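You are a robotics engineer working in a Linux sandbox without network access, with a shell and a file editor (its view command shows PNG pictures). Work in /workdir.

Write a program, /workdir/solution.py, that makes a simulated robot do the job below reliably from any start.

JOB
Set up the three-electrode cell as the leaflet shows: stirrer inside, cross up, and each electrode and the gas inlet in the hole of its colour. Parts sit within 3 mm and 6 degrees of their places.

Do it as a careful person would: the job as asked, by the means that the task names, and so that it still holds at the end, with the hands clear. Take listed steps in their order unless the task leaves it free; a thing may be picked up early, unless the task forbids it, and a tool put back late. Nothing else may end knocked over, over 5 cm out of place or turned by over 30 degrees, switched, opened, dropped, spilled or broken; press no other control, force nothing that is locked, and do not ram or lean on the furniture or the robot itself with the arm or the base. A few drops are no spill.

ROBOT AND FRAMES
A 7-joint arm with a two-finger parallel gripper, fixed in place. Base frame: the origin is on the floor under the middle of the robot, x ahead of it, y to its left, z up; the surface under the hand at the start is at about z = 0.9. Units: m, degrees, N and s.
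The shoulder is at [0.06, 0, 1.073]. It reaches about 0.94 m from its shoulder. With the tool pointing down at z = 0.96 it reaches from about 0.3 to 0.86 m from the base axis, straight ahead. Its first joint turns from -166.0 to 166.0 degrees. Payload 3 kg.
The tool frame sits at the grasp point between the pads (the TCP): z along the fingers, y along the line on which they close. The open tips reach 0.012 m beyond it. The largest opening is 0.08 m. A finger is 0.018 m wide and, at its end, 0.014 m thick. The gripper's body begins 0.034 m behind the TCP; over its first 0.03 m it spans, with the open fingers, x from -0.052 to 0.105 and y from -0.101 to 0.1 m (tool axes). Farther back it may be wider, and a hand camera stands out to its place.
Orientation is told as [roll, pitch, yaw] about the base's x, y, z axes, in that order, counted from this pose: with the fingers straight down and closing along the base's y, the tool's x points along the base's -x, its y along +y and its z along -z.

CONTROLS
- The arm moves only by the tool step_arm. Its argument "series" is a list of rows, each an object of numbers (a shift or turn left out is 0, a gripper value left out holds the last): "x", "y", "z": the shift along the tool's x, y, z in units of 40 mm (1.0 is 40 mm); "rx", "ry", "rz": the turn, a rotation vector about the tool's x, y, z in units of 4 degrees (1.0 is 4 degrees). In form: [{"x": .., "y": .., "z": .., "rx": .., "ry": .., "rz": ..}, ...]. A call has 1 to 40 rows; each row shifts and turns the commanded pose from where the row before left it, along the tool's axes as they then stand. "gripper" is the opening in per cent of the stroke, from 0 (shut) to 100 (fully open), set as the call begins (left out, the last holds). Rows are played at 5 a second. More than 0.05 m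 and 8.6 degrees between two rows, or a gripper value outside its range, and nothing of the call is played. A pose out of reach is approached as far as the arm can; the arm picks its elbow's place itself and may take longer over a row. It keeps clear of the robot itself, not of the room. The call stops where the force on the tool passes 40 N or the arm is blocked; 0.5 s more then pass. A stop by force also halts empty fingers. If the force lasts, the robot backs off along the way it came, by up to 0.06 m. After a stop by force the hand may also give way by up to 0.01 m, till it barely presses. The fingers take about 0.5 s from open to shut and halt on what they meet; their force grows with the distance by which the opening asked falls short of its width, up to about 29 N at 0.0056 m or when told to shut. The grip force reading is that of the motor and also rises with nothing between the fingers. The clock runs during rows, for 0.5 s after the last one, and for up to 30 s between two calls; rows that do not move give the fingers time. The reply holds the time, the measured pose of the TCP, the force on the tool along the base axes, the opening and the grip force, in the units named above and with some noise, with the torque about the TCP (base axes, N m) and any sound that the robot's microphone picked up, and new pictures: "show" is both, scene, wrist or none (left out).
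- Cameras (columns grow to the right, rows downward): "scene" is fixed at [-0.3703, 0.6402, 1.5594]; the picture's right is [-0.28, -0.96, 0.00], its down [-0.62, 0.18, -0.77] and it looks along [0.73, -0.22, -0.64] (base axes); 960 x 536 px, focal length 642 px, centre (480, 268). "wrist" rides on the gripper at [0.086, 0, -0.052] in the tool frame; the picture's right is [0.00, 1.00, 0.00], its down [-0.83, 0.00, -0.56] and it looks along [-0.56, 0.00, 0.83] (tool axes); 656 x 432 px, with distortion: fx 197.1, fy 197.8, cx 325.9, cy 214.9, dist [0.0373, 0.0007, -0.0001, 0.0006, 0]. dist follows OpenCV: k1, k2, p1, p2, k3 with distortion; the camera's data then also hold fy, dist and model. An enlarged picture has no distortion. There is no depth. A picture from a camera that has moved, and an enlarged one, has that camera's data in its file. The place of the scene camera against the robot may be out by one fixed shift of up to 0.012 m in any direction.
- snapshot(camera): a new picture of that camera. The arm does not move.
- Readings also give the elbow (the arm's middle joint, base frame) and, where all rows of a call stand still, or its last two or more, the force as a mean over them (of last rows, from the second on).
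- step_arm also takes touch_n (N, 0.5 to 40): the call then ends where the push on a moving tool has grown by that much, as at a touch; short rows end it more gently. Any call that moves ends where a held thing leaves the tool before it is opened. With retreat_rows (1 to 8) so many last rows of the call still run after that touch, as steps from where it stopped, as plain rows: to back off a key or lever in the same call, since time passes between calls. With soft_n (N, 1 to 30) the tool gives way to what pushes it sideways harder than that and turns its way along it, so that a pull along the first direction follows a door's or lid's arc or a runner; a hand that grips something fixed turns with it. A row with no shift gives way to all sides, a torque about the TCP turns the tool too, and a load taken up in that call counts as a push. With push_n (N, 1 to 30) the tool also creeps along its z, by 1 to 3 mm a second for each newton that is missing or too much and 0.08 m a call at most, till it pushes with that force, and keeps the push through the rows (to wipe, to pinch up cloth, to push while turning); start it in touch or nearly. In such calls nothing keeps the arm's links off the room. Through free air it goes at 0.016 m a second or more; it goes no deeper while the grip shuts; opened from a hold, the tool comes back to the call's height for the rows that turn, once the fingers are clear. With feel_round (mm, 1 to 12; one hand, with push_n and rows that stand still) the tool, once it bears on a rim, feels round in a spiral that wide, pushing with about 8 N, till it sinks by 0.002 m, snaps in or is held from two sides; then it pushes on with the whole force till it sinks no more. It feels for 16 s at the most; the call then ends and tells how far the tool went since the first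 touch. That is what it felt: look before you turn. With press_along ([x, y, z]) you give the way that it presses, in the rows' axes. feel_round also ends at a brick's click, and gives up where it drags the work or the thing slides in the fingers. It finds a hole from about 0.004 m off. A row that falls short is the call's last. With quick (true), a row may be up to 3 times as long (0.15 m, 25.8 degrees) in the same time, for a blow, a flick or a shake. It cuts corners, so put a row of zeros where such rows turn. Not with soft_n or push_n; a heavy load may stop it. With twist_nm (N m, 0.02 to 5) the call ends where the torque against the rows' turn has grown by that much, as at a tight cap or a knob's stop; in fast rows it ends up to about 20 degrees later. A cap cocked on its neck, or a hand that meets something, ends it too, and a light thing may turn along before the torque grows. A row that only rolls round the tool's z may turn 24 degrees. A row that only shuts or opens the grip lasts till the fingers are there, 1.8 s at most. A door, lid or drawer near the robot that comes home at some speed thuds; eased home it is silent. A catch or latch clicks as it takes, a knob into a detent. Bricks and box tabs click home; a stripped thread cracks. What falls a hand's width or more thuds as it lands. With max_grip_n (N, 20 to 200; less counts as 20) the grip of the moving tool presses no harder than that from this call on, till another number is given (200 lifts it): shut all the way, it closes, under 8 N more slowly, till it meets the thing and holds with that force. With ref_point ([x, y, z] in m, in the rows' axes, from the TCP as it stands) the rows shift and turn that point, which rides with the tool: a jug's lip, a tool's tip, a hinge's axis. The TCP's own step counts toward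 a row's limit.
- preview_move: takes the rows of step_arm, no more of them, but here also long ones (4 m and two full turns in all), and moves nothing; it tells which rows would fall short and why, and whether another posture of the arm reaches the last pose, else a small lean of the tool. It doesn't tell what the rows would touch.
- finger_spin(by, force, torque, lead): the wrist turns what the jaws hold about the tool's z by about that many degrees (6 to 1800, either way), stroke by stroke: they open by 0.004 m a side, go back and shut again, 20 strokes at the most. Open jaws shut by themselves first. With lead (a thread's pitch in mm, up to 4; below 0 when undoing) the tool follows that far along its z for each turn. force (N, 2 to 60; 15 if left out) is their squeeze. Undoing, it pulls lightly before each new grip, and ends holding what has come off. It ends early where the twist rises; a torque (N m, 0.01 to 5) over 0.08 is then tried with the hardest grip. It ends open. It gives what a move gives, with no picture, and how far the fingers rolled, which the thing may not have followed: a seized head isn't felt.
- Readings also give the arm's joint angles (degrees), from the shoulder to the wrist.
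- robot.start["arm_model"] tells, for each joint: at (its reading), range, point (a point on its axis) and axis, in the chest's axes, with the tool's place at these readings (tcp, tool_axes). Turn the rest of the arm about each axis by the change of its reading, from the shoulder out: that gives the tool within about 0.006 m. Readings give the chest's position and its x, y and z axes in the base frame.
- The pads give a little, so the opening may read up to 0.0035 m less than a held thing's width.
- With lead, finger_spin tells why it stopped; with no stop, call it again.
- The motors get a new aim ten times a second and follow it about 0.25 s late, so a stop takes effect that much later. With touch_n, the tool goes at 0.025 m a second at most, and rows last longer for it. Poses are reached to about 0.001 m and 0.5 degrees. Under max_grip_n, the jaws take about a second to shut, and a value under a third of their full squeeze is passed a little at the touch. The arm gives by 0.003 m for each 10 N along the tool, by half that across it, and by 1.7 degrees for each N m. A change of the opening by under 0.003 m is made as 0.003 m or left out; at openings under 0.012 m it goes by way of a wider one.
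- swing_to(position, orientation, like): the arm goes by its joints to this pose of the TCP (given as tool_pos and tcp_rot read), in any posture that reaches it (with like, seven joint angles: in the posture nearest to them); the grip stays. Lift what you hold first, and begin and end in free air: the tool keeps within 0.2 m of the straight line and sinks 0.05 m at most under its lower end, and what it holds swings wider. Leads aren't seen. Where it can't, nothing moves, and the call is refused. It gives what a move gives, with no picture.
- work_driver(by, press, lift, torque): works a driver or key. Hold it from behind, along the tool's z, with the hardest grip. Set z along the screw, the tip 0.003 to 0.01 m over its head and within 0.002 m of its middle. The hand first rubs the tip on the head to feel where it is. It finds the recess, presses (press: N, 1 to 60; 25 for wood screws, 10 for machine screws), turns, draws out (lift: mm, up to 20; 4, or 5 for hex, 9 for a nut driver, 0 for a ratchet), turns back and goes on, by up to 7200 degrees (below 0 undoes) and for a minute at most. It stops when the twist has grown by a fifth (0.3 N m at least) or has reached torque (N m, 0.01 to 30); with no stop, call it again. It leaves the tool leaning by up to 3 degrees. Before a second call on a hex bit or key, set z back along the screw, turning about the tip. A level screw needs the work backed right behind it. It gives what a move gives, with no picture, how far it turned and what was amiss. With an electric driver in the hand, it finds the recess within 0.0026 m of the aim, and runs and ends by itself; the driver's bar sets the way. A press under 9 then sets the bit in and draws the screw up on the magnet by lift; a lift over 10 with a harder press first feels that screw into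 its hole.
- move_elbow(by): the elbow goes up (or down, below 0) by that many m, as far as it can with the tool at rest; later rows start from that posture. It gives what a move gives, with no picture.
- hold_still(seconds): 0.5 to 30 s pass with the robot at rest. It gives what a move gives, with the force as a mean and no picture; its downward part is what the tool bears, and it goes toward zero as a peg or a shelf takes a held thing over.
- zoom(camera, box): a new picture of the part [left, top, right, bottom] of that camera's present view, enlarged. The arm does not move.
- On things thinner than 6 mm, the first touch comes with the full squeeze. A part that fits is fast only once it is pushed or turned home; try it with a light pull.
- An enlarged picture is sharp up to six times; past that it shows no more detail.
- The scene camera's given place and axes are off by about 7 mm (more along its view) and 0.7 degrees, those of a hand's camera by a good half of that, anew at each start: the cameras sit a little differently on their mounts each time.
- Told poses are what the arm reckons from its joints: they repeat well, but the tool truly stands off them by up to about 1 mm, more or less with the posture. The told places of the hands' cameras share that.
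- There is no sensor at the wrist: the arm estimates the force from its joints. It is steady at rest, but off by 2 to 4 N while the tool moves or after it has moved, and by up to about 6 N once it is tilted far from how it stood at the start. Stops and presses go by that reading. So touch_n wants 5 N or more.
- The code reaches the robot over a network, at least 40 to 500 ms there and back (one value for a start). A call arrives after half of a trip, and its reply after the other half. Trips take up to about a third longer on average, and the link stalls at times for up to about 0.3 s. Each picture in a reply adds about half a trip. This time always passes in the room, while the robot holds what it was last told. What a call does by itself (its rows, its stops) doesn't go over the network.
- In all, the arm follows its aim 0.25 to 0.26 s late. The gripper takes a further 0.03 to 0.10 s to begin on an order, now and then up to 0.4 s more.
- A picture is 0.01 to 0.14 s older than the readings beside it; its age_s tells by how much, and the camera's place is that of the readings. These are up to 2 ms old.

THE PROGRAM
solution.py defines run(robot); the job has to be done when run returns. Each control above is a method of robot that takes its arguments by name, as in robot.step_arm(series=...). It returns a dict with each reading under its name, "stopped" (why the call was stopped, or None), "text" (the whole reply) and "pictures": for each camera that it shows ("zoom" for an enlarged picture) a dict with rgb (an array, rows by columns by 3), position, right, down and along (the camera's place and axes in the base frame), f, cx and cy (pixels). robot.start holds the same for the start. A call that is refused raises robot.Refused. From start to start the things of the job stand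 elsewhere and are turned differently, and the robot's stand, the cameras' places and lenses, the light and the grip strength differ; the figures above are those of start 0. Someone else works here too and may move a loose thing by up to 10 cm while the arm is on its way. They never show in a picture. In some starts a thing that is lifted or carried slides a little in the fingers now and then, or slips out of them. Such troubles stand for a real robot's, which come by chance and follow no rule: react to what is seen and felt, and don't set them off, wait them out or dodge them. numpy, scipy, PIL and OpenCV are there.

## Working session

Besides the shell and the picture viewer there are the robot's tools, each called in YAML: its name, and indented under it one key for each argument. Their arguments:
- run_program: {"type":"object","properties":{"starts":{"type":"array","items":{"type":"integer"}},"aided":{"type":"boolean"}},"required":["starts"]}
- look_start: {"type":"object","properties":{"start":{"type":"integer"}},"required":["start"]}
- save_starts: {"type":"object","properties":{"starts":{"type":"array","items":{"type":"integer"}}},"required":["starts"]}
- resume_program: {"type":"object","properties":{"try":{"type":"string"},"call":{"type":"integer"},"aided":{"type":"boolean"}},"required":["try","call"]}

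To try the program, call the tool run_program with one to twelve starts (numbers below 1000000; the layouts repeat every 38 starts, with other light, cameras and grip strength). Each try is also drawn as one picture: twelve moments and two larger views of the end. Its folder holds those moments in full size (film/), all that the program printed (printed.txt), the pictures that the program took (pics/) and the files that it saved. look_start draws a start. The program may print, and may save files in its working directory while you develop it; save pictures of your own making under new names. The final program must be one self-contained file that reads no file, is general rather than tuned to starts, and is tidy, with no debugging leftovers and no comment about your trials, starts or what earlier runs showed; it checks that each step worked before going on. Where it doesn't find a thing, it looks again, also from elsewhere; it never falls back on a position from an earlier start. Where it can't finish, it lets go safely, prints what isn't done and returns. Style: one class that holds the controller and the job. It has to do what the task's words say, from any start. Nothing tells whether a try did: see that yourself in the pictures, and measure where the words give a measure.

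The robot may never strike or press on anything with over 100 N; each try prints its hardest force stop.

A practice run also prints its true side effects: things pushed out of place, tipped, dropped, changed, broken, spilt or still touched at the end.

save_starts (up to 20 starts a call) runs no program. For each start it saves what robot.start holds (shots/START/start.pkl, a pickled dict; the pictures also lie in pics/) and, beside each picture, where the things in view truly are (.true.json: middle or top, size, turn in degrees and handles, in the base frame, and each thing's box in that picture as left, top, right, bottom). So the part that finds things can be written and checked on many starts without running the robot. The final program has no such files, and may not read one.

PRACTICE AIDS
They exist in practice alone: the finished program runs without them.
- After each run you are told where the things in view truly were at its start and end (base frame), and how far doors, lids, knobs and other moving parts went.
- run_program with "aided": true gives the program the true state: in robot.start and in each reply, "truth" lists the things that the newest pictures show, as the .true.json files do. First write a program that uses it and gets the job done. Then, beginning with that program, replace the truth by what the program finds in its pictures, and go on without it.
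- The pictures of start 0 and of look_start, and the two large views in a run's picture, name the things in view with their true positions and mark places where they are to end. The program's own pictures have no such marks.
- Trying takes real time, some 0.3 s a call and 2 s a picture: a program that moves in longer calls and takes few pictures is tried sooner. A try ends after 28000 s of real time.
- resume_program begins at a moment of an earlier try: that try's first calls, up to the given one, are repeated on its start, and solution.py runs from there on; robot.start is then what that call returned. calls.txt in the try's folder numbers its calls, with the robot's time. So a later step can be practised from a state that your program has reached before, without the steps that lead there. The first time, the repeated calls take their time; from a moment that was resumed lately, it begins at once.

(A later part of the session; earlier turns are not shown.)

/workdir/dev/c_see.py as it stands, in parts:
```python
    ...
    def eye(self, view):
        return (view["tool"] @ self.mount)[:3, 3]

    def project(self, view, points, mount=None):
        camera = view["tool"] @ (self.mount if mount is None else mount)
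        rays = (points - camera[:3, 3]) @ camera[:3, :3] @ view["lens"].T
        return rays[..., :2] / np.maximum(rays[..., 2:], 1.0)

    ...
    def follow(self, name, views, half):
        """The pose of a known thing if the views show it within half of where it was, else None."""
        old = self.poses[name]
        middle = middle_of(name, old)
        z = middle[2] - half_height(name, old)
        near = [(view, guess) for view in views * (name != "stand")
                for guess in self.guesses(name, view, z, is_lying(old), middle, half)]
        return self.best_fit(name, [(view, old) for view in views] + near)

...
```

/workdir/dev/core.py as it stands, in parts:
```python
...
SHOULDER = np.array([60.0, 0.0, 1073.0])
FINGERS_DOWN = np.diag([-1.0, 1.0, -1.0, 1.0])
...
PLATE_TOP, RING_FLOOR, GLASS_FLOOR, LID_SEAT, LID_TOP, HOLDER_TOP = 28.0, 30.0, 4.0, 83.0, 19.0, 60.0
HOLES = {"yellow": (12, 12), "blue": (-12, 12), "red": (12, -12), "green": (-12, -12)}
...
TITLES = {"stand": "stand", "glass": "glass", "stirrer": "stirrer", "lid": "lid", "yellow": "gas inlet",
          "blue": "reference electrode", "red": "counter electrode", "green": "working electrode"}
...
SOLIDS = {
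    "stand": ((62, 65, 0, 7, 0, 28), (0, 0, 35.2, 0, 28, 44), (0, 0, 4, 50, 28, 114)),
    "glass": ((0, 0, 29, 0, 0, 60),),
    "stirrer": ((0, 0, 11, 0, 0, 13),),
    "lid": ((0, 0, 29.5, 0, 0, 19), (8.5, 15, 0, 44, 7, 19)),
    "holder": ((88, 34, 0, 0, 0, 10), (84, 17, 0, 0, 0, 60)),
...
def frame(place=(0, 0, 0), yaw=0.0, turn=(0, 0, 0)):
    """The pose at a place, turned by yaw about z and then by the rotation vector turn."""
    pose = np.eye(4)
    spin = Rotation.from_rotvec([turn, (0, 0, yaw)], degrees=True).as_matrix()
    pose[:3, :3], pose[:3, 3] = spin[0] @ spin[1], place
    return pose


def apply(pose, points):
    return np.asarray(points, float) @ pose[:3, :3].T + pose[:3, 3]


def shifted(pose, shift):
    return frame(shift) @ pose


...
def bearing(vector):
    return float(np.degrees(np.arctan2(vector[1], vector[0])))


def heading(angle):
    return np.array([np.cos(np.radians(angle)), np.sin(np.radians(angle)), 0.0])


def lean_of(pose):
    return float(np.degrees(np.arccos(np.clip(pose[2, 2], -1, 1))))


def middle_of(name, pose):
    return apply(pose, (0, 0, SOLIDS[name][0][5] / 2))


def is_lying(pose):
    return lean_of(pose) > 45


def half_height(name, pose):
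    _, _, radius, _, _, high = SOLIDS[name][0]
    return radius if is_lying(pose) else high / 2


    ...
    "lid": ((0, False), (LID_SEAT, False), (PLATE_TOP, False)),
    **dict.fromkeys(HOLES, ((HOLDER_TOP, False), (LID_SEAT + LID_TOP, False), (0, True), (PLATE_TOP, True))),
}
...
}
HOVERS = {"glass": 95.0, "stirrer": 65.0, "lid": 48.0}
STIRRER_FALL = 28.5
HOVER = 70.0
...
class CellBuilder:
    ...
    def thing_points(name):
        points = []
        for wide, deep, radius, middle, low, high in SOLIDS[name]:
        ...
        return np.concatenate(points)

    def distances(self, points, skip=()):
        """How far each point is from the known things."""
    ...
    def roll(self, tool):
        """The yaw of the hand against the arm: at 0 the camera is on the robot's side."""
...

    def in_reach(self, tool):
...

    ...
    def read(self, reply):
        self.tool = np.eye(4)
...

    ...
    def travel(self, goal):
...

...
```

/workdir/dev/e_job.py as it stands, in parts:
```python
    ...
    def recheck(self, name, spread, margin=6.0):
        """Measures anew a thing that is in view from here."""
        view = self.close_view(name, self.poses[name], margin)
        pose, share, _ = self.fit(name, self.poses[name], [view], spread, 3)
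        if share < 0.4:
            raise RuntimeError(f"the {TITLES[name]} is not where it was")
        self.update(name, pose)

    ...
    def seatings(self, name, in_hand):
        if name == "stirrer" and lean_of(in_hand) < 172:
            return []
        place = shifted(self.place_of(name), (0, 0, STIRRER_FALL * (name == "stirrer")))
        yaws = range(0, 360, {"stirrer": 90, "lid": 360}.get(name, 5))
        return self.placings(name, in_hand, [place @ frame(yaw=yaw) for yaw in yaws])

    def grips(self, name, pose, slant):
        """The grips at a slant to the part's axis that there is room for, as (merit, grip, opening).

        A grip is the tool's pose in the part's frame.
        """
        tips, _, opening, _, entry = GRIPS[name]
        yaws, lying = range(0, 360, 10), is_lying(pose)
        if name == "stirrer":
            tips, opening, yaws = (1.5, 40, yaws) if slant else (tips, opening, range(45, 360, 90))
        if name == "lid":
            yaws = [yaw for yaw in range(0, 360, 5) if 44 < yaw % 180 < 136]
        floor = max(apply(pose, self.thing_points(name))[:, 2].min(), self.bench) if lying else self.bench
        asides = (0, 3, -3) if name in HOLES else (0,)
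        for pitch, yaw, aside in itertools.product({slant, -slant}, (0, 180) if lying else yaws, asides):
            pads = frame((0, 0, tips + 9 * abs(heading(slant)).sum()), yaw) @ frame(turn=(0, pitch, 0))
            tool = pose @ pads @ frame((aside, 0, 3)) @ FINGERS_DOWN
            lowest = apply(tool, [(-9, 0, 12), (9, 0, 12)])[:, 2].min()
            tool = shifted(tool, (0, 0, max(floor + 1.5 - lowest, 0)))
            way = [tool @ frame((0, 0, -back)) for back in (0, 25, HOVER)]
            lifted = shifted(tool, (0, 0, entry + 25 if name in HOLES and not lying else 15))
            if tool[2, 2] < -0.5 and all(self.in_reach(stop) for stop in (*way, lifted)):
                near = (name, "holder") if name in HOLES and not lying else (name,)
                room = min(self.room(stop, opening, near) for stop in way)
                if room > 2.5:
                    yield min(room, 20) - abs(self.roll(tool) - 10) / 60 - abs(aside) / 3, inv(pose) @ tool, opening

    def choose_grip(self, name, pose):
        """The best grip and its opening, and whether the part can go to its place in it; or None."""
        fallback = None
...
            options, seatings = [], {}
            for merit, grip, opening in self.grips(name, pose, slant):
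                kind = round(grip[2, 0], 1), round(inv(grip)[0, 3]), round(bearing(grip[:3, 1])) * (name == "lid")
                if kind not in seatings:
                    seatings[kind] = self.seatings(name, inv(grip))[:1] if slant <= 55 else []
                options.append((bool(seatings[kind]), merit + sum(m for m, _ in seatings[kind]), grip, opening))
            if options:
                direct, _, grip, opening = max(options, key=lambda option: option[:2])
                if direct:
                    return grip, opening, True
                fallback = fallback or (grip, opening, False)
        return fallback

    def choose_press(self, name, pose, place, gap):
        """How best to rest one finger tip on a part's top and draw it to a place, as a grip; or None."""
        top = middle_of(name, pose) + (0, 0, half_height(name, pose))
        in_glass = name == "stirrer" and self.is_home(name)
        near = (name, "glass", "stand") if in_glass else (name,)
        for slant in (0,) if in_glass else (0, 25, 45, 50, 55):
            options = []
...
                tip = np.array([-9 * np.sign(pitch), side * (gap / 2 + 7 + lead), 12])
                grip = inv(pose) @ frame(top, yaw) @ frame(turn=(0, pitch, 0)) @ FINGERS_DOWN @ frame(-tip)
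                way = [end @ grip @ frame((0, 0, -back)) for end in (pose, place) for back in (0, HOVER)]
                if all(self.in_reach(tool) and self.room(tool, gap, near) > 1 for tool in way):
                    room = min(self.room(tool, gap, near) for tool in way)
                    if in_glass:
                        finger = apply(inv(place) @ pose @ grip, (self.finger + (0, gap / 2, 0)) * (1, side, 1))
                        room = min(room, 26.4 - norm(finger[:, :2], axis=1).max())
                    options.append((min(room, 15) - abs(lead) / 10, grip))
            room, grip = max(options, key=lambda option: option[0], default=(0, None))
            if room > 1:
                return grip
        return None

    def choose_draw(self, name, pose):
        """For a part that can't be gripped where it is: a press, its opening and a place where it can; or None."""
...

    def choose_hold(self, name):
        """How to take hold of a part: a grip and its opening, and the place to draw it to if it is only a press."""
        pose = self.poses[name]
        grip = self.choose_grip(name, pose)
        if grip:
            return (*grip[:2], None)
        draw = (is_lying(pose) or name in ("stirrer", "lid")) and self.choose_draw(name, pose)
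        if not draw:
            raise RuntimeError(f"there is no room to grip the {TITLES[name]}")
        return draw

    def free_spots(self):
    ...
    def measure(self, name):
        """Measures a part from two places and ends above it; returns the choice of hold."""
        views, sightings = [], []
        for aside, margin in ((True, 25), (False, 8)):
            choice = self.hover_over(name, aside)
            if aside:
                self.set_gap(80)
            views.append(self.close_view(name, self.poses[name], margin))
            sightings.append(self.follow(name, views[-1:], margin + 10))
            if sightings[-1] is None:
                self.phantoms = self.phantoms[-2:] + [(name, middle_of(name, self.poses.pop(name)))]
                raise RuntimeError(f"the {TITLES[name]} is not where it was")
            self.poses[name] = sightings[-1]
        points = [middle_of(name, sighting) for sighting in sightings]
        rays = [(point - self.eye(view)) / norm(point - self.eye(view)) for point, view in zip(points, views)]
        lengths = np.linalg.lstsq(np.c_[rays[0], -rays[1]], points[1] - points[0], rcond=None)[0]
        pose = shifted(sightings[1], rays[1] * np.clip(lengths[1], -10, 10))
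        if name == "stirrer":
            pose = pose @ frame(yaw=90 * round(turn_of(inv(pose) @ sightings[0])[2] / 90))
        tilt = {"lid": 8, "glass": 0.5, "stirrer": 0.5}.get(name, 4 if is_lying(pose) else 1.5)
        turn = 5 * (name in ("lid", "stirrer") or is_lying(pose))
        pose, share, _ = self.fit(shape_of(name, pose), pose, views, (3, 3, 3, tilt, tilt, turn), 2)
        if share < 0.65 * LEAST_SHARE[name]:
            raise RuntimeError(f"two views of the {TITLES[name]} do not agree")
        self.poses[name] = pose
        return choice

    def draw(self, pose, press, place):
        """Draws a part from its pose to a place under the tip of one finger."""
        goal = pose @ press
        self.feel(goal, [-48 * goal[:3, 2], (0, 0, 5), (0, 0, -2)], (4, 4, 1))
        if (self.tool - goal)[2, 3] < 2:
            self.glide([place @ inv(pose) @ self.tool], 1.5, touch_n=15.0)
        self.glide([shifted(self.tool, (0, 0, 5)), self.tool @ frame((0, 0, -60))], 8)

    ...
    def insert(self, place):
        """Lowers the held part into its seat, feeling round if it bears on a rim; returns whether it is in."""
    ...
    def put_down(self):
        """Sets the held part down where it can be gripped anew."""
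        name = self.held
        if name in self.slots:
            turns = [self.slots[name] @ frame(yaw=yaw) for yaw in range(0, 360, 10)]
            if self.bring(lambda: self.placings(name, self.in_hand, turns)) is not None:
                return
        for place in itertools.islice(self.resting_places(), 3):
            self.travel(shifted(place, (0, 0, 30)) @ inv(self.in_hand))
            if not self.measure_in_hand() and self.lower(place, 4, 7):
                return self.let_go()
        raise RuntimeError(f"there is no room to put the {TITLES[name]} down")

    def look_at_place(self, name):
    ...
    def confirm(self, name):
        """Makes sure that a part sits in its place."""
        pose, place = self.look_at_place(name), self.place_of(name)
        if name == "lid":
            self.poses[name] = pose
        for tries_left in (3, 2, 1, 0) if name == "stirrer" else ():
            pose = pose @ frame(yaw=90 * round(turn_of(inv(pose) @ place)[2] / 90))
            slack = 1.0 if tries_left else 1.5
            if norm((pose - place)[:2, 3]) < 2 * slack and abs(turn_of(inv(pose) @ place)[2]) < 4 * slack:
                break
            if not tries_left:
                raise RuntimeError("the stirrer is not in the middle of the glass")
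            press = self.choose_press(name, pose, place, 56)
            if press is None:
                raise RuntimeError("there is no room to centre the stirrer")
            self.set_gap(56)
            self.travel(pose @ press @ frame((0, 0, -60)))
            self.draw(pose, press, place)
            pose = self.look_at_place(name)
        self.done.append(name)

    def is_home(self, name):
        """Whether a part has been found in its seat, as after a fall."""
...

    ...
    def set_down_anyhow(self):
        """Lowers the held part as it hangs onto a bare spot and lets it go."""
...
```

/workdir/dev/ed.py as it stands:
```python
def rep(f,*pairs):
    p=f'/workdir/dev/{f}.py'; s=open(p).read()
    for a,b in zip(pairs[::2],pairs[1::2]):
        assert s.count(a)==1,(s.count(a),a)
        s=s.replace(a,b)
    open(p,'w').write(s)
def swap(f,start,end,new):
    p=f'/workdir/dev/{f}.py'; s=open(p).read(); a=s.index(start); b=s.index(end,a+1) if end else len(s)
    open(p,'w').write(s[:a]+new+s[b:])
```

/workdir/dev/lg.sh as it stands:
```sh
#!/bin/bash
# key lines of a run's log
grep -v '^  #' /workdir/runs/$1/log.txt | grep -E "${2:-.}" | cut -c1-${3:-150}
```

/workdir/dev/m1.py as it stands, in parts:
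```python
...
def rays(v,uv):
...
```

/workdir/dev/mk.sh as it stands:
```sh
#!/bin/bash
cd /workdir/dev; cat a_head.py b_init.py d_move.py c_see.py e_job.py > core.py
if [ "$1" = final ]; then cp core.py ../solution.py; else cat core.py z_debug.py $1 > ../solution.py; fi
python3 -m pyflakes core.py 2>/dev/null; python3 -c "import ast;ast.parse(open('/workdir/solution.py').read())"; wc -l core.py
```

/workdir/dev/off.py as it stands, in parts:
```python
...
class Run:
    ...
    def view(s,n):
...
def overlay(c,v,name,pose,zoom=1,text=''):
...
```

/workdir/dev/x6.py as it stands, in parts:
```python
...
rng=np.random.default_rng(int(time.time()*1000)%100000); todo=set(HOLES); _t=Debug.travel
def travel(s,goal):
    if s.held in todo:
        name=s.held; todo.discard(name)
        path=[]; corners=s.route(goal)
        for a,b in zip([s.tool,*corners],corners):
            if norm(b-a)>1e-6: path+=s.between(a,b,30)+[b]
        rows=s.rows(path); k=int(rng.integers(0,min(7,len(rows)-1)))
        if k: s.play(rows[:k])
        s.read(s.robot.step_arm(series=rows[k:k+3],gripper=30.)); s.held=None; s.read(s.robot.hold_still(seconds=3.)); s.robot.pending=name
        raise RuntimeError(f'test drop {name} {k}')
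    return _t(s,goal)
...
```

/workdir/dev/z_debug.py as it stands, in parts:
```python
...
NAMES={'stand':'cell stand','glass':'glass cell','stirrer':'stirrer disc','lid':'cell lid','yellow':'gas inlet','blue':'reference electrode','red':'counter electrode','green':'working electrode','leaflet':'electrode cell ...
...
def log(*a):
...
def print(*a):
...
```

```bash
cd /workdir; cat > /tmp/t9.py <<'E'
import glob,re,sys
for f in sorted(sum([glob.glob(f'runs/{p}*/log.txt') for p in sys.argv[2:]],[])):
    L=open(f).read().split('\n'); cur=None; out=''
    for k,l in enumerate(L):
        if l.startswith('====='): cur=l.split()[1]
        if cur!=sys.argv[1]: continue
        if l.startswith('grip'): out+=' | '+' '.join(l.split()[2:8])
        if l.startswith('fit stand') or (l.startswith('fit lid') and cur!='lid'): out+=' S'+l.split('share')[1][:5]+l.split('ERR')[1].split('lean')[0]
        if l.startswith('see') and L[k-1].startswith('fit'): out+='L'+l.split('ERR')[1]
        if l.startswith('PRINT') and 'in hand' not in l: out+=' <'+l[6:30]+'>'
    print(f.split('/')[1],out[:330])
E
python3 /tmp/t9.py lid 019 028 029
```

```text
019_start10  | r 825 roll -11 slant 10 S 0.89 -0.1 0.8 0.7 a-0.5 L 0.1 0.7 0.7 a0.3 lean 0.3/0
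019_start11  | r 646 roll 11 slant 0 S 0.76 0.7 -0.5 1.2 a-0.5 L 0.3 -0.2 1.7 a-0.3 lean 0.2/0
019_start14 
019_start16  | r 771 roll 45 slant 0 S 0.78 -0.5 0.6 -0.4 a0.3 L -0.6 0.6 0.7 a0.4 lean 0.3/0
019_start17  | r 618 roll 10 slant 0 S 0.84 0.6 -0.2 0.4 a0.2 L 0.4 -0.4 1.2 a-0.1 lean 0.2/1
019_start3  | r 575 roll 13 slant 0 <the fingers did not clos> | r 657 roll 12 slant 0 S 0.72 0.0 0.5 -0.3 a0.5 L 0.4 0.2 -0.7 a-0.4 lean 0.1/0
028_start1  | r 621 roll 38 slant 0 S 0.88 -0.0 0.4 -0.3 a-0.0 L 0.0 -0.7 -0.4 a-0.1 lean 0.2/0
028_start12  <Trouble: there is no roo> <Trouble: there is no roo> <Trouble: there is no roo> <Trouble: there is no roo> <Trouble: there is no roo> <Trouble: there is no roo> <Trouble: there is no roo> <Trouble: there is no roo> <Trouble: there is no roo> <Not in place: lid, gas i> <cpu 18 t 154 calls 125>
028_start14  | r 728 roll 29 slant 0 S 0.69 -0.1 -0.6 1.1 a0.0 L 0.5 0.3 5.2 a-0.8 lean 0.3/3 <feel lid>
028_start18  | r 480 roll -12 slant 0 S 0.71 0.4 -0.1 0.6 a-0.3 L -0.3 -0.2 6.4 a1.1 lean 0.1/5 S 0.73 0.1 -0.2 0.6 a-0.2 L -0.4 -0.5 0.8 a-0.2 lean 0.4/0
028_start19  | r 554 roll -21 slant 0 S 0.79 -0.2 0.4 0.5 a-0.1 L -0.0 -0.6 0.6 a-0.5 lean 0.3/0
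028_start4  | r 814 roll 9 slant 10 <Trouble: two views of th> | r 874 roll 177 slant 30 <Trouble: the lid slipped> | r 874 roll 176 slant 30 S 0.48 -0.9 0.1 -0.1 a0.0 L -0.2 -0.2 0.7 a0.1 lean 0.2/0 <feel lid> <feel lid>
029_start1  | r 620 roll 38 slant 0 S 0.81 0.3 0.1 0.5 a-0.1 L 0.4 -0.2 1.2 a-0.5 lean 0.2/0
029_start12  | r 917 roll 155 slant 52 S 0.42 -0.6 -0.1 0.6 a0.1 L -0.8 -0.7 2.1 a-0.1 lean 0.2/0 <feel lid> <feel lid> <not in lid> S 0.39 -1.1 -0.1 0.6 a0.3  <Trouble: the stand is no> S 0.43 -1.3 -0.5 0.6 a0.3 L 0.8 1.1 11.7 a-2.0 lean 0.3/15 <relay lid> <Trouble: there is no roo> <relay lid> <Trouble: there is no roo> <relay lid> <Troub
029_start19  | r 554 roll -21 slant 0 S 0.77 -0.4 0.3 0.1 a0.1 L 0.1 -0.3 0.9 a0.2 lean 0.2/0
```

```bash
cd /workdir; for r in 028_start4 028_start14; do grep -m1 -B8 -A9 "feel lid" runs/$r/log.txt | sed -e "s/'press_along': [^}]*//" -e "s/the force on the tool changed by as much as was asked; the commanded pose is now the measured one//" -e "s/{'touch_n': 7.0}//" | cut -c1-300; done; dev/lg.sh 028_start14 "see lid|fit lid" | head -4; dev/lg.sh 029_start12 "" | grep -c .; grep "#147\|#149" runs/029_start12/log.txt | cut -c150-500
```

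```text
  #130 t233 rows 24  [ 256.9  531.8 1055.6] [0.0, 29.6, -115.9] F [1.1, 0.0, 0.6] w 0.0583 32.8  err [0.  0.3 0.9] [0.1 0.2 0.1]
fit stand [131] share 0.48 moved [-0.5 -1.   0. ] ERR -0.9 0.1 -0.1 a0.0 lean 0.0/0
see lid 132 [ 0.1 -0.2  0. ] [-0.1  0.  -0. ] prior ERR -0.2 -0.2 0.7 a0.1 lean 0.2/0
  #133 t235 rows 2  [ 256.8  531.8 1047.6] [-0.1, 30.1, -116.0] F [-1.3, -0.6, -1.1] w 0.0583 32.9  err [-0.4  0.5 -0.5] [ 0.  -0.3  0. ]
  #134 t236 rows 3  [ 257.2  530.7 1039.7] [-0.1, 30.1, -116.0] F [-1.8, 2.1, 0.6] w 0.0583 33.0  err [ 0.1 -0.3 -0.1] [-0. -0. -0.]
  #135 t237 rows 3  [ 257.2  530.4 1034. ] [-0.1, 30.1, -116.0] F [-0.6, -0.4, 1.5] w 0.0583 33.0  err [ 0.2 -0.5  0.3] [-0. -0. -0.]
  #136 t239 rows 7  [ 256.3  531.6 1025.7] [-0.1, 30.1, -116.0] F [-0.1, 1.7, 0.6] w 0.0583 32.9  err [-0.2  0.9 -0.3] [-0. -0. -0.]
  #137 t242 rows 9  [ 256.6  531.7 1009.4] [0.0, 30.1, -115.8] F [-0.4, 2.2, 2.2] w 0.0583 32.6 stopped in row 9: the force on the tool changed by as much as was asked; the commanded pose now lies on the row's line, as far along as the tool got err [-3.   0.7  4.1] [-0.   0.   0.2]
PRINT feel lid
  #138 t247 rows 3 {'push_n': 9.0, 'feel_round': 2.5, } [ 256.9  531.5 1009.3] [0.0, 30.3, -115.1] F [-1.5, -0.7, 3.4] w 0.0583 32.8 mean force: [-0.02, 0.76, 8.68] | the tool went since the first touch: [0.0004, -0.0003, 0.0001] | stopped in row 3: it sank and bears again, or is held from two sides
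  #139 t248 rows 3  [ 256.9  531.5 1009.3] [0.0, 30.4, -115.2] F [-1.1, -1.0, 3.4] w 0.0583 32.8 stopped in row 3: the force on the tool changed by as much as was asked; the commanded pose now lies on the row's line, as far along as the tool got err [-2.5  0.   4.3] [ 0.1 -0.1 -0.1]
PRINT feel lid
  #140 t255 rows 3 {'push_n': 9.0, 'feel_round': 2.5, } [ 256.7  531.7 1009.1] [0.4, 30.2, -115.6] F [-2.6, -0.1, 0.5] w 0.0583 33.2 mean force: [-0.78, -1.45, 8.42] | the tool went since the first touch: [-0.0002, 0.0002, -0.0001] | stopped in row 3: it sank and bears again, or is held from two sid
  #141 t256 rows 3  [ 256.7  531.8 1009.1] [0.3, 30.3, -115.6] F [-2.5, -0.2, 2.1] w 0.0583 32.8 stopped in row 3: the force on the tool changed by as much as was asked; the commanded pose now lies on the row's line, as far along as the tool got err [-2.5  0.   4.1] [-0.1 -0.1 -0. ]
  #142 t258 rows 4 {'gripper': 87.375} [ 256.8  531.8 1009.1] [0.3, 30.3, -115.6] F [-2.1, -0.1, 1.8] w 0.0703 0.1 mean force: [-2.23, -0.05, 1.81]
  #143 t260 rows 7  [ 243.4  504.7 1060.7] [0.3, 30.3, -115.6] F [-0.1, -1.2, 1.1] w 0.0703 0.0  err [ 0.1  0.1 -0.2] [-0. -0. -0.]
  #144 t267 rows 31  [ 260.9  529.8 1098.6] [-0.1, -0.2, 69.5] F [-1.8, -0.6, 1.2] w 0.0703 0.0  err [-0.1  0.2 -0.4] [-0.1  0.2 -0.2]
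fit lid [145] share 1.00 moved [-0.4 -0.7  0. ] ERR -0.4 -0.4 -0.1 a-0.2 lean 0.0/0
  #166 t314 rows 27  [ 273.6  669.5 1052.1] [0.3, 0.4, 4.9] F [0.7, -1.5, -0.3] w 0.0585 22.9  err [-0.  -0.   0.1] [ 0.3  0.  -0.1]
fit stand [167] share 0.69 moved [-0.3 -1.7  0. ] ERR -0.1 -0.6 1.1 a0.0 lean 0.0/0
see lid 168 [-0.2  0.2  0.4] [ 0.2 -2.7 -1.1] prior ERR 0.5 0.3 5.2 a-0.8 lean 0.3/3
  #169 t316 rows 2  [ 273.5  667.8 1044.5] [-0.2, 0.5, 4.9] F [0.1, -0.6, -0.8] w 0.0585 23.0  err [ 0.2 -0.2 -0.5] [-0.2 -0.1  0.1]
  #170 t318 rows 3  [ 273.5  668.  1036.8] [-0.2, 0.5, 4.9] F [0.9, -0.5, 0.8] w 0.0585 22.6  err [ 0.1 -0.3 -0.2] [ 0.  0. -0.]
  #171 t319 rows 3  [ 273.3  666.9 1031.4] [-0.2, 0.5, 4.9] F [0.7, -0.1, -0.1] w 0.0585 23.0  err [-0.2  0.8  0.4] [ 0.  0. -0.]
  #172 t322 rows 7  [ 273.1  668.3 1024. ] [-0.2, 0.6, 4.9] F [1.1, 1.2, 2.8] w 0.0585 23.0  err [-0.2 -0.7  1. ] [ 0.  -0.1  0. ]
  #173 t324 rows 9  [ 272.9  668.5 1008.5] [-0.1, 0.4, 4.7] F [2.5, 4.6, 1.3] w 0.0585 22.7 stopped in row 8: the force on the tool changed by as much as was asked; the commanded pose now lies on the row's line, as far along as the tool got err [-0.5 -0.9  7. ] [ 0.1  0.2 -0.2]
PRINT feel lid
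  #174 t332 rows 3 {'push_n': 9.0, 'feel_round': 2.5, } [ 272.5  666.4 1004.7] [0.4, 0.5, 3.7] F [2.2, 0.6, -1.2] w 0.0585 23.4 mean force: [0.44, 0.7, 7.06] | the tool went since the first touch: [-0.0004, -0.0021, -0.0036] | stopped in row 3: it sank and bears again, or is held from two sides; the
  #175 t333 rows 3  [ 272.9  666.8 1004.6] [0.4, 0.4, 3.6] F [1.2, -2.2, 4.4] w 0.0585 23.1  err [ 0.4 -0.4  3.1] [ 0.   0.1 -0.1]
  #176 t335 rows 4 {'gripper': 87.62499999999999} [ 272.9  666.8 1004.7] [0.4, 0.4, 3.6] F [2.4, -1.9, 0.2] w 0.0704 0.0 mean force: [2.17, -1.84, 0.21]
  #177 t338 rows 7  [ 273.8  666.5 1061.7] [0.4, 0.4, 3.6] F [-0.2, 0.8, -0.3] w 0.0704 0.0  err [ 0.5 -0.  -3. ] [0. 0. 0.]
  #178 t341 rows 11  [ 270.7  666.5 1099.4] [-0.2, 0.1, 72.3] F [-0.6, -0.1, 0.1] w 0.0704 0.1  err [-0.1 -0.6 -0.7] [-0.2 -0.1  0. ]
fit lid [179] share 1.00 moved [-0.9 -0.7  0. ] ERR 0.2 0.0 1.1 a0.2 lean 0.0/0
  #180 t343 rows 4 {'gripper': 98.0} [ 270.7  666.4 1099.3] [-0.2, 0.1, 72.3] F [-0.6, 0.0, 0.2] w 0.0784 0.2 mean force: [-0.55, -0.1, 0.16]
  #181 t346 rows 7  [ 270.7  666.3 1169.9] [-0.2, 0.1, 72.3] F [0.8, 0.2, 0.6] w 0.0784 0.0  err [-0.2  0.3  0.6] [ 0.  0. -0.]
===== yellow
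fit lid [155, 157] share 0.98 moved [0.  0.1 0.2] ERR 0.9 0.5 1.2 a-0.2 lean 0.2/0
see lid 164 [0.3 0.2 0. ] [-0.1 -0.1 -0.2] prior ERR 0.6 0.3 1.2 a-0.2 lean 0.2/0
see lid 168 [-0.2  0.2  0.4] [ 0.2 -2.7 -1.1] prior ERR 0.5 0.3 5.2 a-0.8 lean 0.3/3
fit lid [179] share 1.00 moved [-0.9 -0.7  0. ] ERR 0.2 0.0 1.1 a0.2 lean 0.0/0
157
6 1012.6] [-1.4, 51.8, -126.2] F [-5.2, -6.8, 2.8] w 0.0583 32.9 mean force: [-0.61, -2.28, 4.48] | the tool went since the first touch: [0.0, 0.0006, -0.0003]
012.9] [-1.3, 51.8, -125.7] F [-0.4, -1.1, -0.6] w 0.0583 33.0 mean force: [-1.97, -1.76, 4.24] | the tool went since the first touch: [-0.0001, 0.0002, 0.0] | stopped in row 3: it sank and bears again, or is held from two sides; the commanded pose is now the measured one
```

```bash
cd /workdir; python3 /tmp/t9.py glass 015 019 028 029 | grep -v "slant 0 S[^<]*$" | cut -c1-200; for c in yellow blue red green; do python3 /tmp/t9.py $c 019 028 029 | grep -v "slant 0 S[^<]*$" | grep -v "test drop" | grep -v "slant 0 .*The cell" | grep slant| sed "s/^/$c /" | cut -c1-200; done;  python3 /tmp/t9.py green 029 | tail -1;  python3 /tmp/t9.py blue 029 | tail -1
```

```text
015_start2  | r 821 roll 12 slant 10 S 0.92 0.2 0.5 0.9 a0.5 L -0.1 0.4 0.8 lean 0.3/0
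015_start6  | r 736 roll -64 slant 20 <the glass slipped out of> | r 735 roll -64 slant 20 S 0.99 -0.5 1.0 0.6 a0.3 L 0.4 0.5 0.9 lean 0.3/0
019_start3  | r 763 roll 5 slant 0 S 0.96 -0.1 0.2 -0.3 a0.5 L -0.5 -0.6 -0.3 lean 0.1/0 <feel glass>
green 019_start10  | r 581 roll 14 slant 0 S 0.84 -0.1 0.5 1.2 a0.2 L -0.1 0.3 1.2 lean 0.2/0 <left: []> <cpu 39 t 362 calls 241>
green 019_start11  | r 662 roll 9 slant 0 S 0.85 -0.8 -1.1 1.6 a0.5 L -0.1 -0.5 0.7 lean 0.3/0 <left: []> <cpu 35 t 439 calls 225>
green 019_start16  | r 562 roll 12 slant 0 S 0.84 0.3 0.1 0.3 a-0.2 L -0.3 -0.4 -0.1 lean 0.1/0 <left: []> <cpu 36 t 385 calls 225>
green 019_start17  | r 538 roll 10 slant 0 S 0.84 0.5 -0.1 0.8 a-0.0 L -0.0 0.9 0.1 lean 0.1/0 <left: []> <cpu 40 t 410 calls 243>
green 019_start3  | r 614 roll 13 slant 0 S 0.86 -0.3 0.5 0.0 a0.4 L -0.8 0.3 -0.4 lean 0.1/1 <left: []> <cpu 38 t 501 calls 244>
green 028_start1  | r 614 roll 10 slant 0 S 0.83 -0.5 -0.2 0.3 a0.1 L 0.6 -0.4 14.4 lean 0.2/1 S 0.84 -0.9 -0.4 0.3 a0.2 L 0.2 -0.4 -0.2 lean 0.2/0 <Not in place: stirrer.> <cpu 43 t 360 calls 260>
029_start19  | r 544 roll 15 slant 0 <Trouble: test drop green> <fell [-101.  -90.    6.]> | r 459 roll -51 slant 90 <relay green> | r 577 roll 14 slant 45 <Not in place: gas inlet.> <cpu 182 t 632 calls 387>
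029_start19  | r 541 roll 60 slant 0 <Trouble: test drop blue > <fell [-61.   0.  53.] 0 > | r 542 roll 60 slant 0 S 1.00 0.0 -0.7 0.4 a0.4 L -0.5 0.1 0.2 lean 0.1/0 S 1.00 0.0 -0.5 0.6 a0.3 L -0.0 1.3 0.6 lean 0.1/3 <not in blue> S 1.00 0.2 -0.5 0.6 a0.4 L -0.1 0.8 0.1 lean 0.1/3 <not in blue> S 1.00 -0.1 -0.4 0.7 a0.4 L -0.4 1.4 0.3 lean 
```

```bash
cd /workdir; python3 - <<'E'
import sys; sys.path.insert(0,'dev')
from ed import *
rep('b_init','HOVERS = ','''# How far the fingers may slant from a part's axis when they take it, and when they put it in its place.
SLANTS = {"glass": (52, 54), "stirrer": (45, 8), "lid": (45, 33), **dict.fromkeys(HOLES, (52, 57))}
HOVERS = ''')
rep('e_job','''        if name == "stirrer" and lean_of(in_hand) < 172:''','''        if 180 - lean_of(in_hand) > SLANTS[name][1]:''',
'''        fallback = None
        for slant in (45, 40, 50, 35, 55, 70, 90, 110) if is_lying(pose) else (0, 10, 20, 30, 38, 45, 52):
''','''        fallback, slants = None, [slant for slant in (0, 10, 20, 30, 38, 45, 52) if slant <= SLANTS[name][0]]
        for slant in (45, 40, 50, 35, 55, 70, 90, 110) if is_lying(pose) else slants:
''',''' if slant <= 55 else []''','',
'''        if share < 0.4:
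            raise RuntimeError(f"the {TITLES[name]} is not where it was")''','''        if share < 0.27:
            raise RuntimeError(f"the {TITLES[name]} is not where it was")''',
'''        raise RuntimeError(f"there is no room to put the {TITLES[name]} down")
''','''        self.set_down_anyhow()
''')
E
cat > /tmp/t10.py <<'E'
exec(open('dev/off.py').read())
ims=[]
for run,name in (('029_start1','yellow'),('029_start1','red'),('029_start19','yellow')):
    R=Run(run); c=R.c; T=list(R.meta.values())[-1]['truth']; P=1000*np.array(T[NAMES[name]]['centre'])
    ns=[n for n,m in R.meta.items() if NAMES[name] in m['truth'] and norm(1000*np.array(m['truth'][NAMES[name]]['centre'])-P)<4 and not m['held']]
    best=None
    for n in ns[:5]:
        v=R.view(n); u=c.project(v,P[None])[0]; h,w=v['free'].shape; s=min(u[0],w-u[0],u[1],h-u[1])
        if best is None or s>best[0]: best=(s,v,u)
    _,v,u=best; r=int(110*v['lens'][0,0]/norm(P-c.eye(v))); z=300/r
    im=cv2.copyMakeBorder(overlay(c,v,'stand',None,z),300,300,300,300,0); x,y=(u*z+300).astype(int); ims.append(im[y-300:y+300,x-300:x+300])
    print(T[NAMES[name]])
cv2.imwrite('/tmp/m.png',np.hstack(ims))
E
python3 /tmp/t10.py
```

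```text
{'name': 'gas inlet', 'centre': [0.506, 0.497, 0.922], 'size': [0.012, 0.012, 0.08], 'yaw': 49.0, 'tilt': 121, 'foot_top_z': [0.895, 0.95]}
{'name': 'counter electrode', 'centre': [0.559, 0.564, 0.906], 'size': [0.012, 0.012, 0.078], 'yaw': 44.0, 'tilt': 90, 'foot_top_z': [0.898, 0.914]}
{'name': 'gas inlet', 'centre': [0.611, 0.484, 0.906], 'size': [0.012, 0.012, 0.08], 'yaw': 54.0, 'tilt': 90, 'foot_top_z': [0.899, 0.913]}
```

View /tmp/m.png

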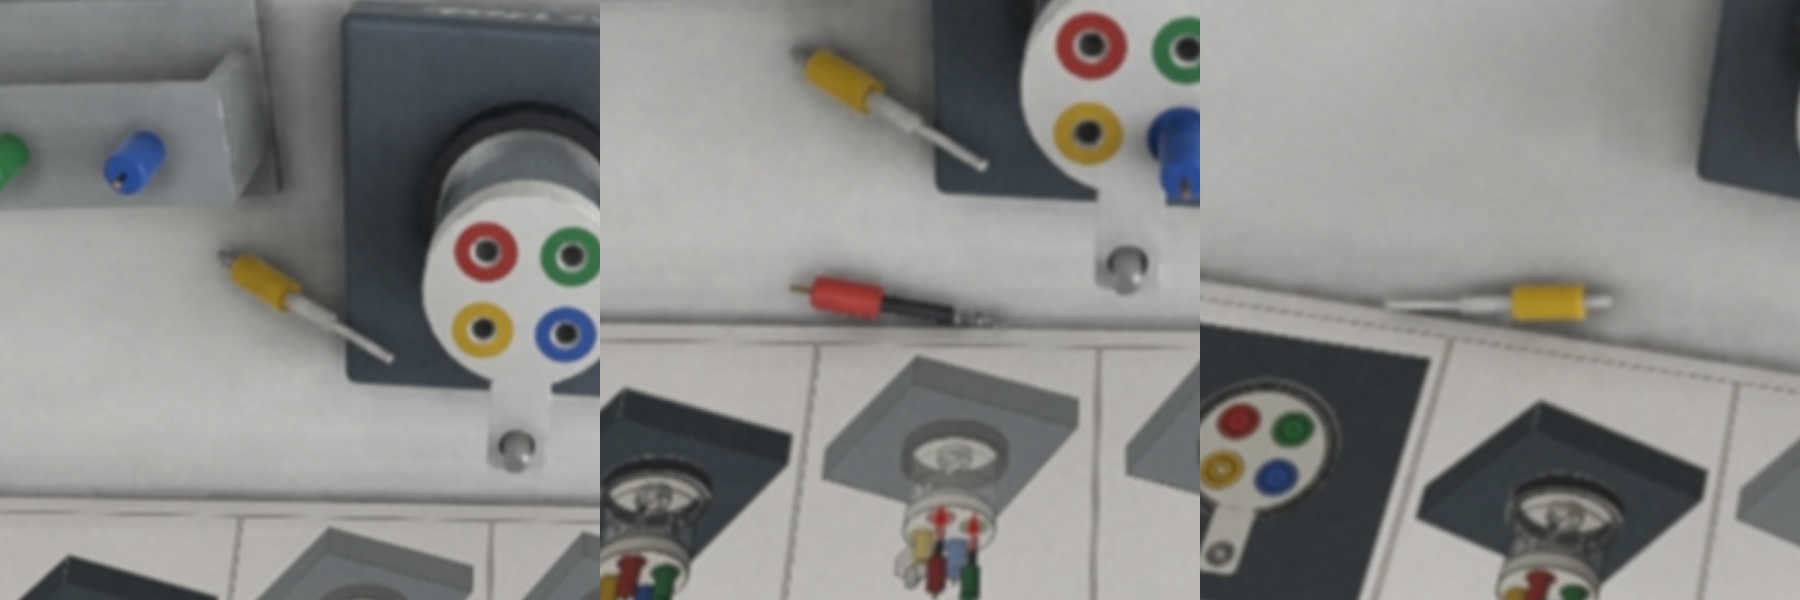

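```bash
cd /workdir; python3 - <<'E'
import sys; sys.path.insert(0,'dev')
from ed import *
swap('e_job','    def choose_press','    def choose_hold','''    def choose_touch(self, name, pose, spot, place, gap):
        """How best to set one finger tip down at a spot and take a part along to a place, as a grip; or None."""
        in_glass = name == "stirrer" and self.is_home(name)
        near = (name, "glass", "stand") if in_glass else (name,)
        nears = (() if is_lying(pose) else near, near, near, near)
        for slant in (0,) if in_glass else (0, 15, 30, 45, 50, 55):
            options = []
            for pitch, yaw, side, lead in itertools.product({slant, -slant}, range(0, 360, 4), (1, -1), (-4, 0, 4)):
                tip = np.array([-9 * np.sign(pitch), side * (gap / 2 + 7 + lead), 12])
                grip = inv(pose) @ frame(spot, yaw) @ frame(turn=(0, pitch, 0)) @ FINGERS_DOWN @ frame(-tip)
                way = [end @ grip @ frame((0, 0, -back)) for back in (0, HOVER) for end in (pose, place)]
                rooms = (self.room(tool, gap, skip) if self.in_reach(tool) else 0 for tool, skip in zip(way, nears))
                rooms = list(itertools.takewhile(lambda room: room > 1, rooms))
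                if len(rooms) == len(way):
                    if in_glass:
                        finger = apply(inv(place) @ pose @ grip, (self.finger + (0, gap / 2, 0)) * (1, side, 1))
                        rooms.append(26.4 - norm(finger[:, :2], axis=1).max())
                    options.append((min(*rooms, 15) - abs(lead) / 10, grip))
            room, grip = max(options, key=lambda option: option[0], default=(0, None))
            if room > 0.6:
                return grip
        return None

    def strokes(self, name, pose):
        """Ways to move a part with a finger tip, as (spot, shift): from its top, or from beside one that rolls."""
        middle, (_, _, radius, _, _, high) = middle_of(name, pose), SOLIDS[name][0]
        if not is_lying(pose):
            return [(middle + (0, 0, high / 2), length * heading(angle))
                    for length in (45, 80) for angle in range(0, 360, 30) if name in ("stirrer", "lid")]
        floor = self.floor_under(name, pose) + 3.5
        low, top = min(solid[4] for solid in SOLIDS[name]), max(solid[5] for solid in SOLIDS[name])
        spots = apply(pose, [(0, 0, top + 14), (0, 0, low - 14), (0, radius + 16, high / 2), (0, -radius - 16, high / 2)])
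        return [(np.array([*spot[:2], floor]), length * heading(bearing(middle - spot) + turn))
                for spot in spots for turn in (0, -35, 35) for length in (55, 95)]

    def choose_stroke(self, name, pose):
        """For a part that can't be gripped where it is: a touch, its opening and a freer place; or None."""
        points, options = apply(pose, self.thing_points(name)), []
        for spot, shift in self.strokes(name, pose):
            first, *later = (self.distances(points + share * shift, (name,)).min() for share in (0, 0.3, 0.6, 1))
            outward = norm((pose[:3, 3] + shift - SHOULDER)[:2])
            if min(later) > min(first, 3) and self.distances(spot[None] + (0, 0, 8), (name,))[0] > 6:
                options.append((min(later[-1], 100) - max(outward - 780, 520 - outward, 0), spot, shifted(pose, shift)))
        for _, spot, place in sorted(options, key=lambda option: -option[0])[:10]:
            touch = self.choose_touch(name, pose, spot, place, 80)
            if touch is not None:
                return touch, 80, place
        return None

''')
rep('e_job','''        draw = (is_lying(pose) or name in ("stirrer", "lid")) and self.choose_draw(name, pose)
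        if not draw:
            raise RuntimeError(f"there is no room to grip the {TITLES[name]}")
        return draw
''','''        stroke = self.choose_stroke(name, pose)
        if stroke is None:
            raise RuntimeError(f"there is no room to grip the {TITLES[name]}")
        return stroke
''','and the place to draw it to if it is only a press."""','and the place to draw it to if it is only a touch."""',
'''        floor = max(apply(pose, self.thing_points(name))[:, 2].min(), self.bench) if lying else self.bench
''','''        floor = self.floor_under(name, pose) if lying else self.bench
''','''    def grips(self, name, pose, slant):''','''    def floor_under(self, name, pose):
        return max(apply(pose, self.thing_points(name))[:, 2].min(), self.bench)

    def grips(self, name, pose, slant):''',
'''    def draw(self, pose, press, place):
        """Draws a part from its pose to a place under the tip of one finger."""
        goal = pose @ press
''','''    def draw(self, pose, touch, place):
        """Takes a part from its pose to a place with the tip of one finger."""
        goal = pose @ touch
''','''            press = self.choose_press(name, pose, place, 56)
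            if press is None:''','''            touch = self.choose_touch(name, pose, apply(pose, (0, 0, 13)), place, 56)
            if touch is None:''','''self.travel(pose @ press @ frame((0, 0, -60)))
            self.draw(pose, press, place)''','''self.travel(pose @ touch @ frame((0, 0, -60)))
            self.draw(pose, touch, place)''',
'''        pose = shifted(sightings[1], rays[1] * np.clip(lengths[1], -10, 10))
''','''        pose = shifted(sightings[1], rays[1] * np.clip(lengths[1], -15, 15))
        axis = np.cross(*(np.cross(ray, sighting[:3, 2]) for ray, sighting in zip(rays, sightings)))
        if name in HOLES and is_lying(pose) and norm(axis) > 0.12:
            rise = np.degrees(np.arcsin(axis[2] / norm(axis))) * np.sign(axis @ pose[:3, 2])
            yaw = bearing(axis * (axis @ pose[:3, 2]))
            pose = frame(middle_of(name, pose), yaw) @ frame(turn=(0, 90 - rise, 0)) @ frame((0, 0, -12))
''')
rep('b_init','''((HOLDER_TOP, False), (LID_SEAT + LID_TOP, False), (0, True), (PLATE_TOP, True))),''','''((HOLDER_TOP, False), (LID_SEAT + LID_TOP, False), (0, True), (PLATE_TOP, True),
                            (HOLDER_TOP, True))),''')
rep('c_see','''        middle = middle_of(name, old)
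        z = middle[2] - half_height(name, old)
''','''        middle = middle_of(name, old)
        z = middle[2] - half_height(name, old)
''')
E
cat > /tmp/t11.py <<'E'
exec(open('dev/off.py').read())
for run,name in (('029_start1','yellow'),('029_start1','red'),('029_start19','yellow'),('028_start1','stirrer'),('028_start12','lid')):
    R=Run(run); c=R.c
    ms=[m for m in R.meta.values() if name in m['poses'] and (is_lying(m['poses'][name]) or name not in HOLES) and not m['held'] and 'holder' in m['poses']]
    m=ms[min(6,len(ms)-1)]
    R.view(m['n']); t=time.time(); c.handled={name}
    try: g,o,p=c.choose_hold(name)
    except RuntimeError as e: print(run,name,e,time.time()-t); continue
    P=c.poses[name]; T=P@g; L=inv(frame(c.poses['leaflet'][:3,3],bearing(c.poses['leaflet'][:3,0])))
    print(run,name,'t',round(time.time()-t,1),'cap',apply(L,middle_of(name,P)).round(),'axis',(L@P)[:3,2].round(2),None if p is None else (L@p-L@P)[:2,3].round(),'slant',round(180-lean_of(T)),'roll',round(c.roll(T)),'room',round(c.room(T,80,(name,)),1),'tips',apply(L@T,[(0,47,12),(0,-47,12)]).round().tolist())
E
python3 /tmp/t11.py
```

```text
029_start1 yellow t 1.6 cap [-18. -95.   6.] axis [ 0.82 -0.57  0.  ] [52. 19.] slant 0 roll 24 room 1.7 tips [[-31.0, -113.0, 4.0], [61.0, -91.0, 4.0]]
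029_start1 red t 1.5 cap [-11. -12.   6.] axis [ 0.98 -0.19  0.  ] [-50. -22.] slant 0 roll -1 room 1.7 tips [[24.0, -19.0, 4.0], [115.0, -43.0, 4.0]]
029_start19 yellow t 1.8 cap [ 70. -14.   6.] axis [-0.98 -0.21  0.  ] [ 87. -37.] slant 0 roll -14 room 3.4 tips [[31.0, -20.0, 4.0], [122.0, -44.0, 4.0]]
028_start1 stirrer t 2.7 cap [-268.  140.    6.] axis [0. 0. 1.] [-33. -73.] slant 55 roll 160 room 1.5 tips [[-267.0, 145.0, 20.0], [-360.0, 155.0, 20.0]]
028_start12 lid t 1.2 cap [-333.   44.   13.] axis [ 0.   -0.02  1.  ] [-22. -77.] slant 45 roll 138 room 21.0 tips [[-244.0, 14.0, 28.0], [-331.0, 50.0, 28.0]]
```

```bash
cd /workdir; python3 - <<'E'
import sys; sys.path.insert(0,'dev')
from ed import *
rep('e_job','''        for slant in (0,) if in_glass else (0, 15, 30, 45, 50, 55):
            options = []
''','''        best, best_room = None, 0.6
        for slant in (0,) if in_glass else (0, 15, 30, 45, 50, 55):
''','''                    options.append((min(*rooms, 15) - abs(lead) / 10, grip))
            room, grip = max(options, key=lambda option: option[0], default=(0, None))
            if room > 0.6:
                return grip
        return None
''','''                    if min(*rooms, 15) - abs(lead) / 10 > best_room:
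                        best, best_room = grip, min(*rooms, 15) - abs(lead) / 10
            if best_room > 4:
                break
        return best
''')
rep('x6','k=int(rng.integers(0,min(7,len(rows)-1)))','k=min(int(rng.integers(3,7)),len(rows)-2)')
E
python3 /tmp/t11.py; dev/mk.sh x6.py
```

```text
029_start1 yellow t 12.2 cap [-18. -95.   6.] axis [ 0.82 -0.57  0.  ] [52. 19.] slant 0 roll 24 room 1.7 tips [[-31.0, -113.0, 4.0], [61.0, -91.0, 4.0]]
029_start1 red t 9.5 cap [-11. -12.   6.] axis [ 0.98 -0.19  0.  ] [-50. -22.] slant 0 roll -1 room 1.7 tips [[24.0, -19.0, 4.0], [115.0, -43.0, 4.0]]
029_start19 yellow t 10.9 cap [ 70. -14.   6.] axis [-0.98 -0.21  0.  ] [ 87. -37.] slant 0 roll -14 room 3.4 tips [[31.0, -20.0, 4.0], [122.0, -44.0, 4.0]]
028_start1 stirrer t 2.7 cap [-268.  140.    6.] axis [0. 0. 1.] [-33. -73.] slant 55 roll 160 room 1.5 tips [[-267.0, 145.0, 20.0], [-360.0, 155.0, 20.0]]
028_start12 lid t 0.7 cap [-333.   44.   13.] axis [ 0.   -0.02  1.  ] [-22. -77.] slant 45 roll 138 room 21.0 tips [[-244.0, 14.0, 28.0], [-331.0, 50.0, 28.0]]
1307 core.py
```

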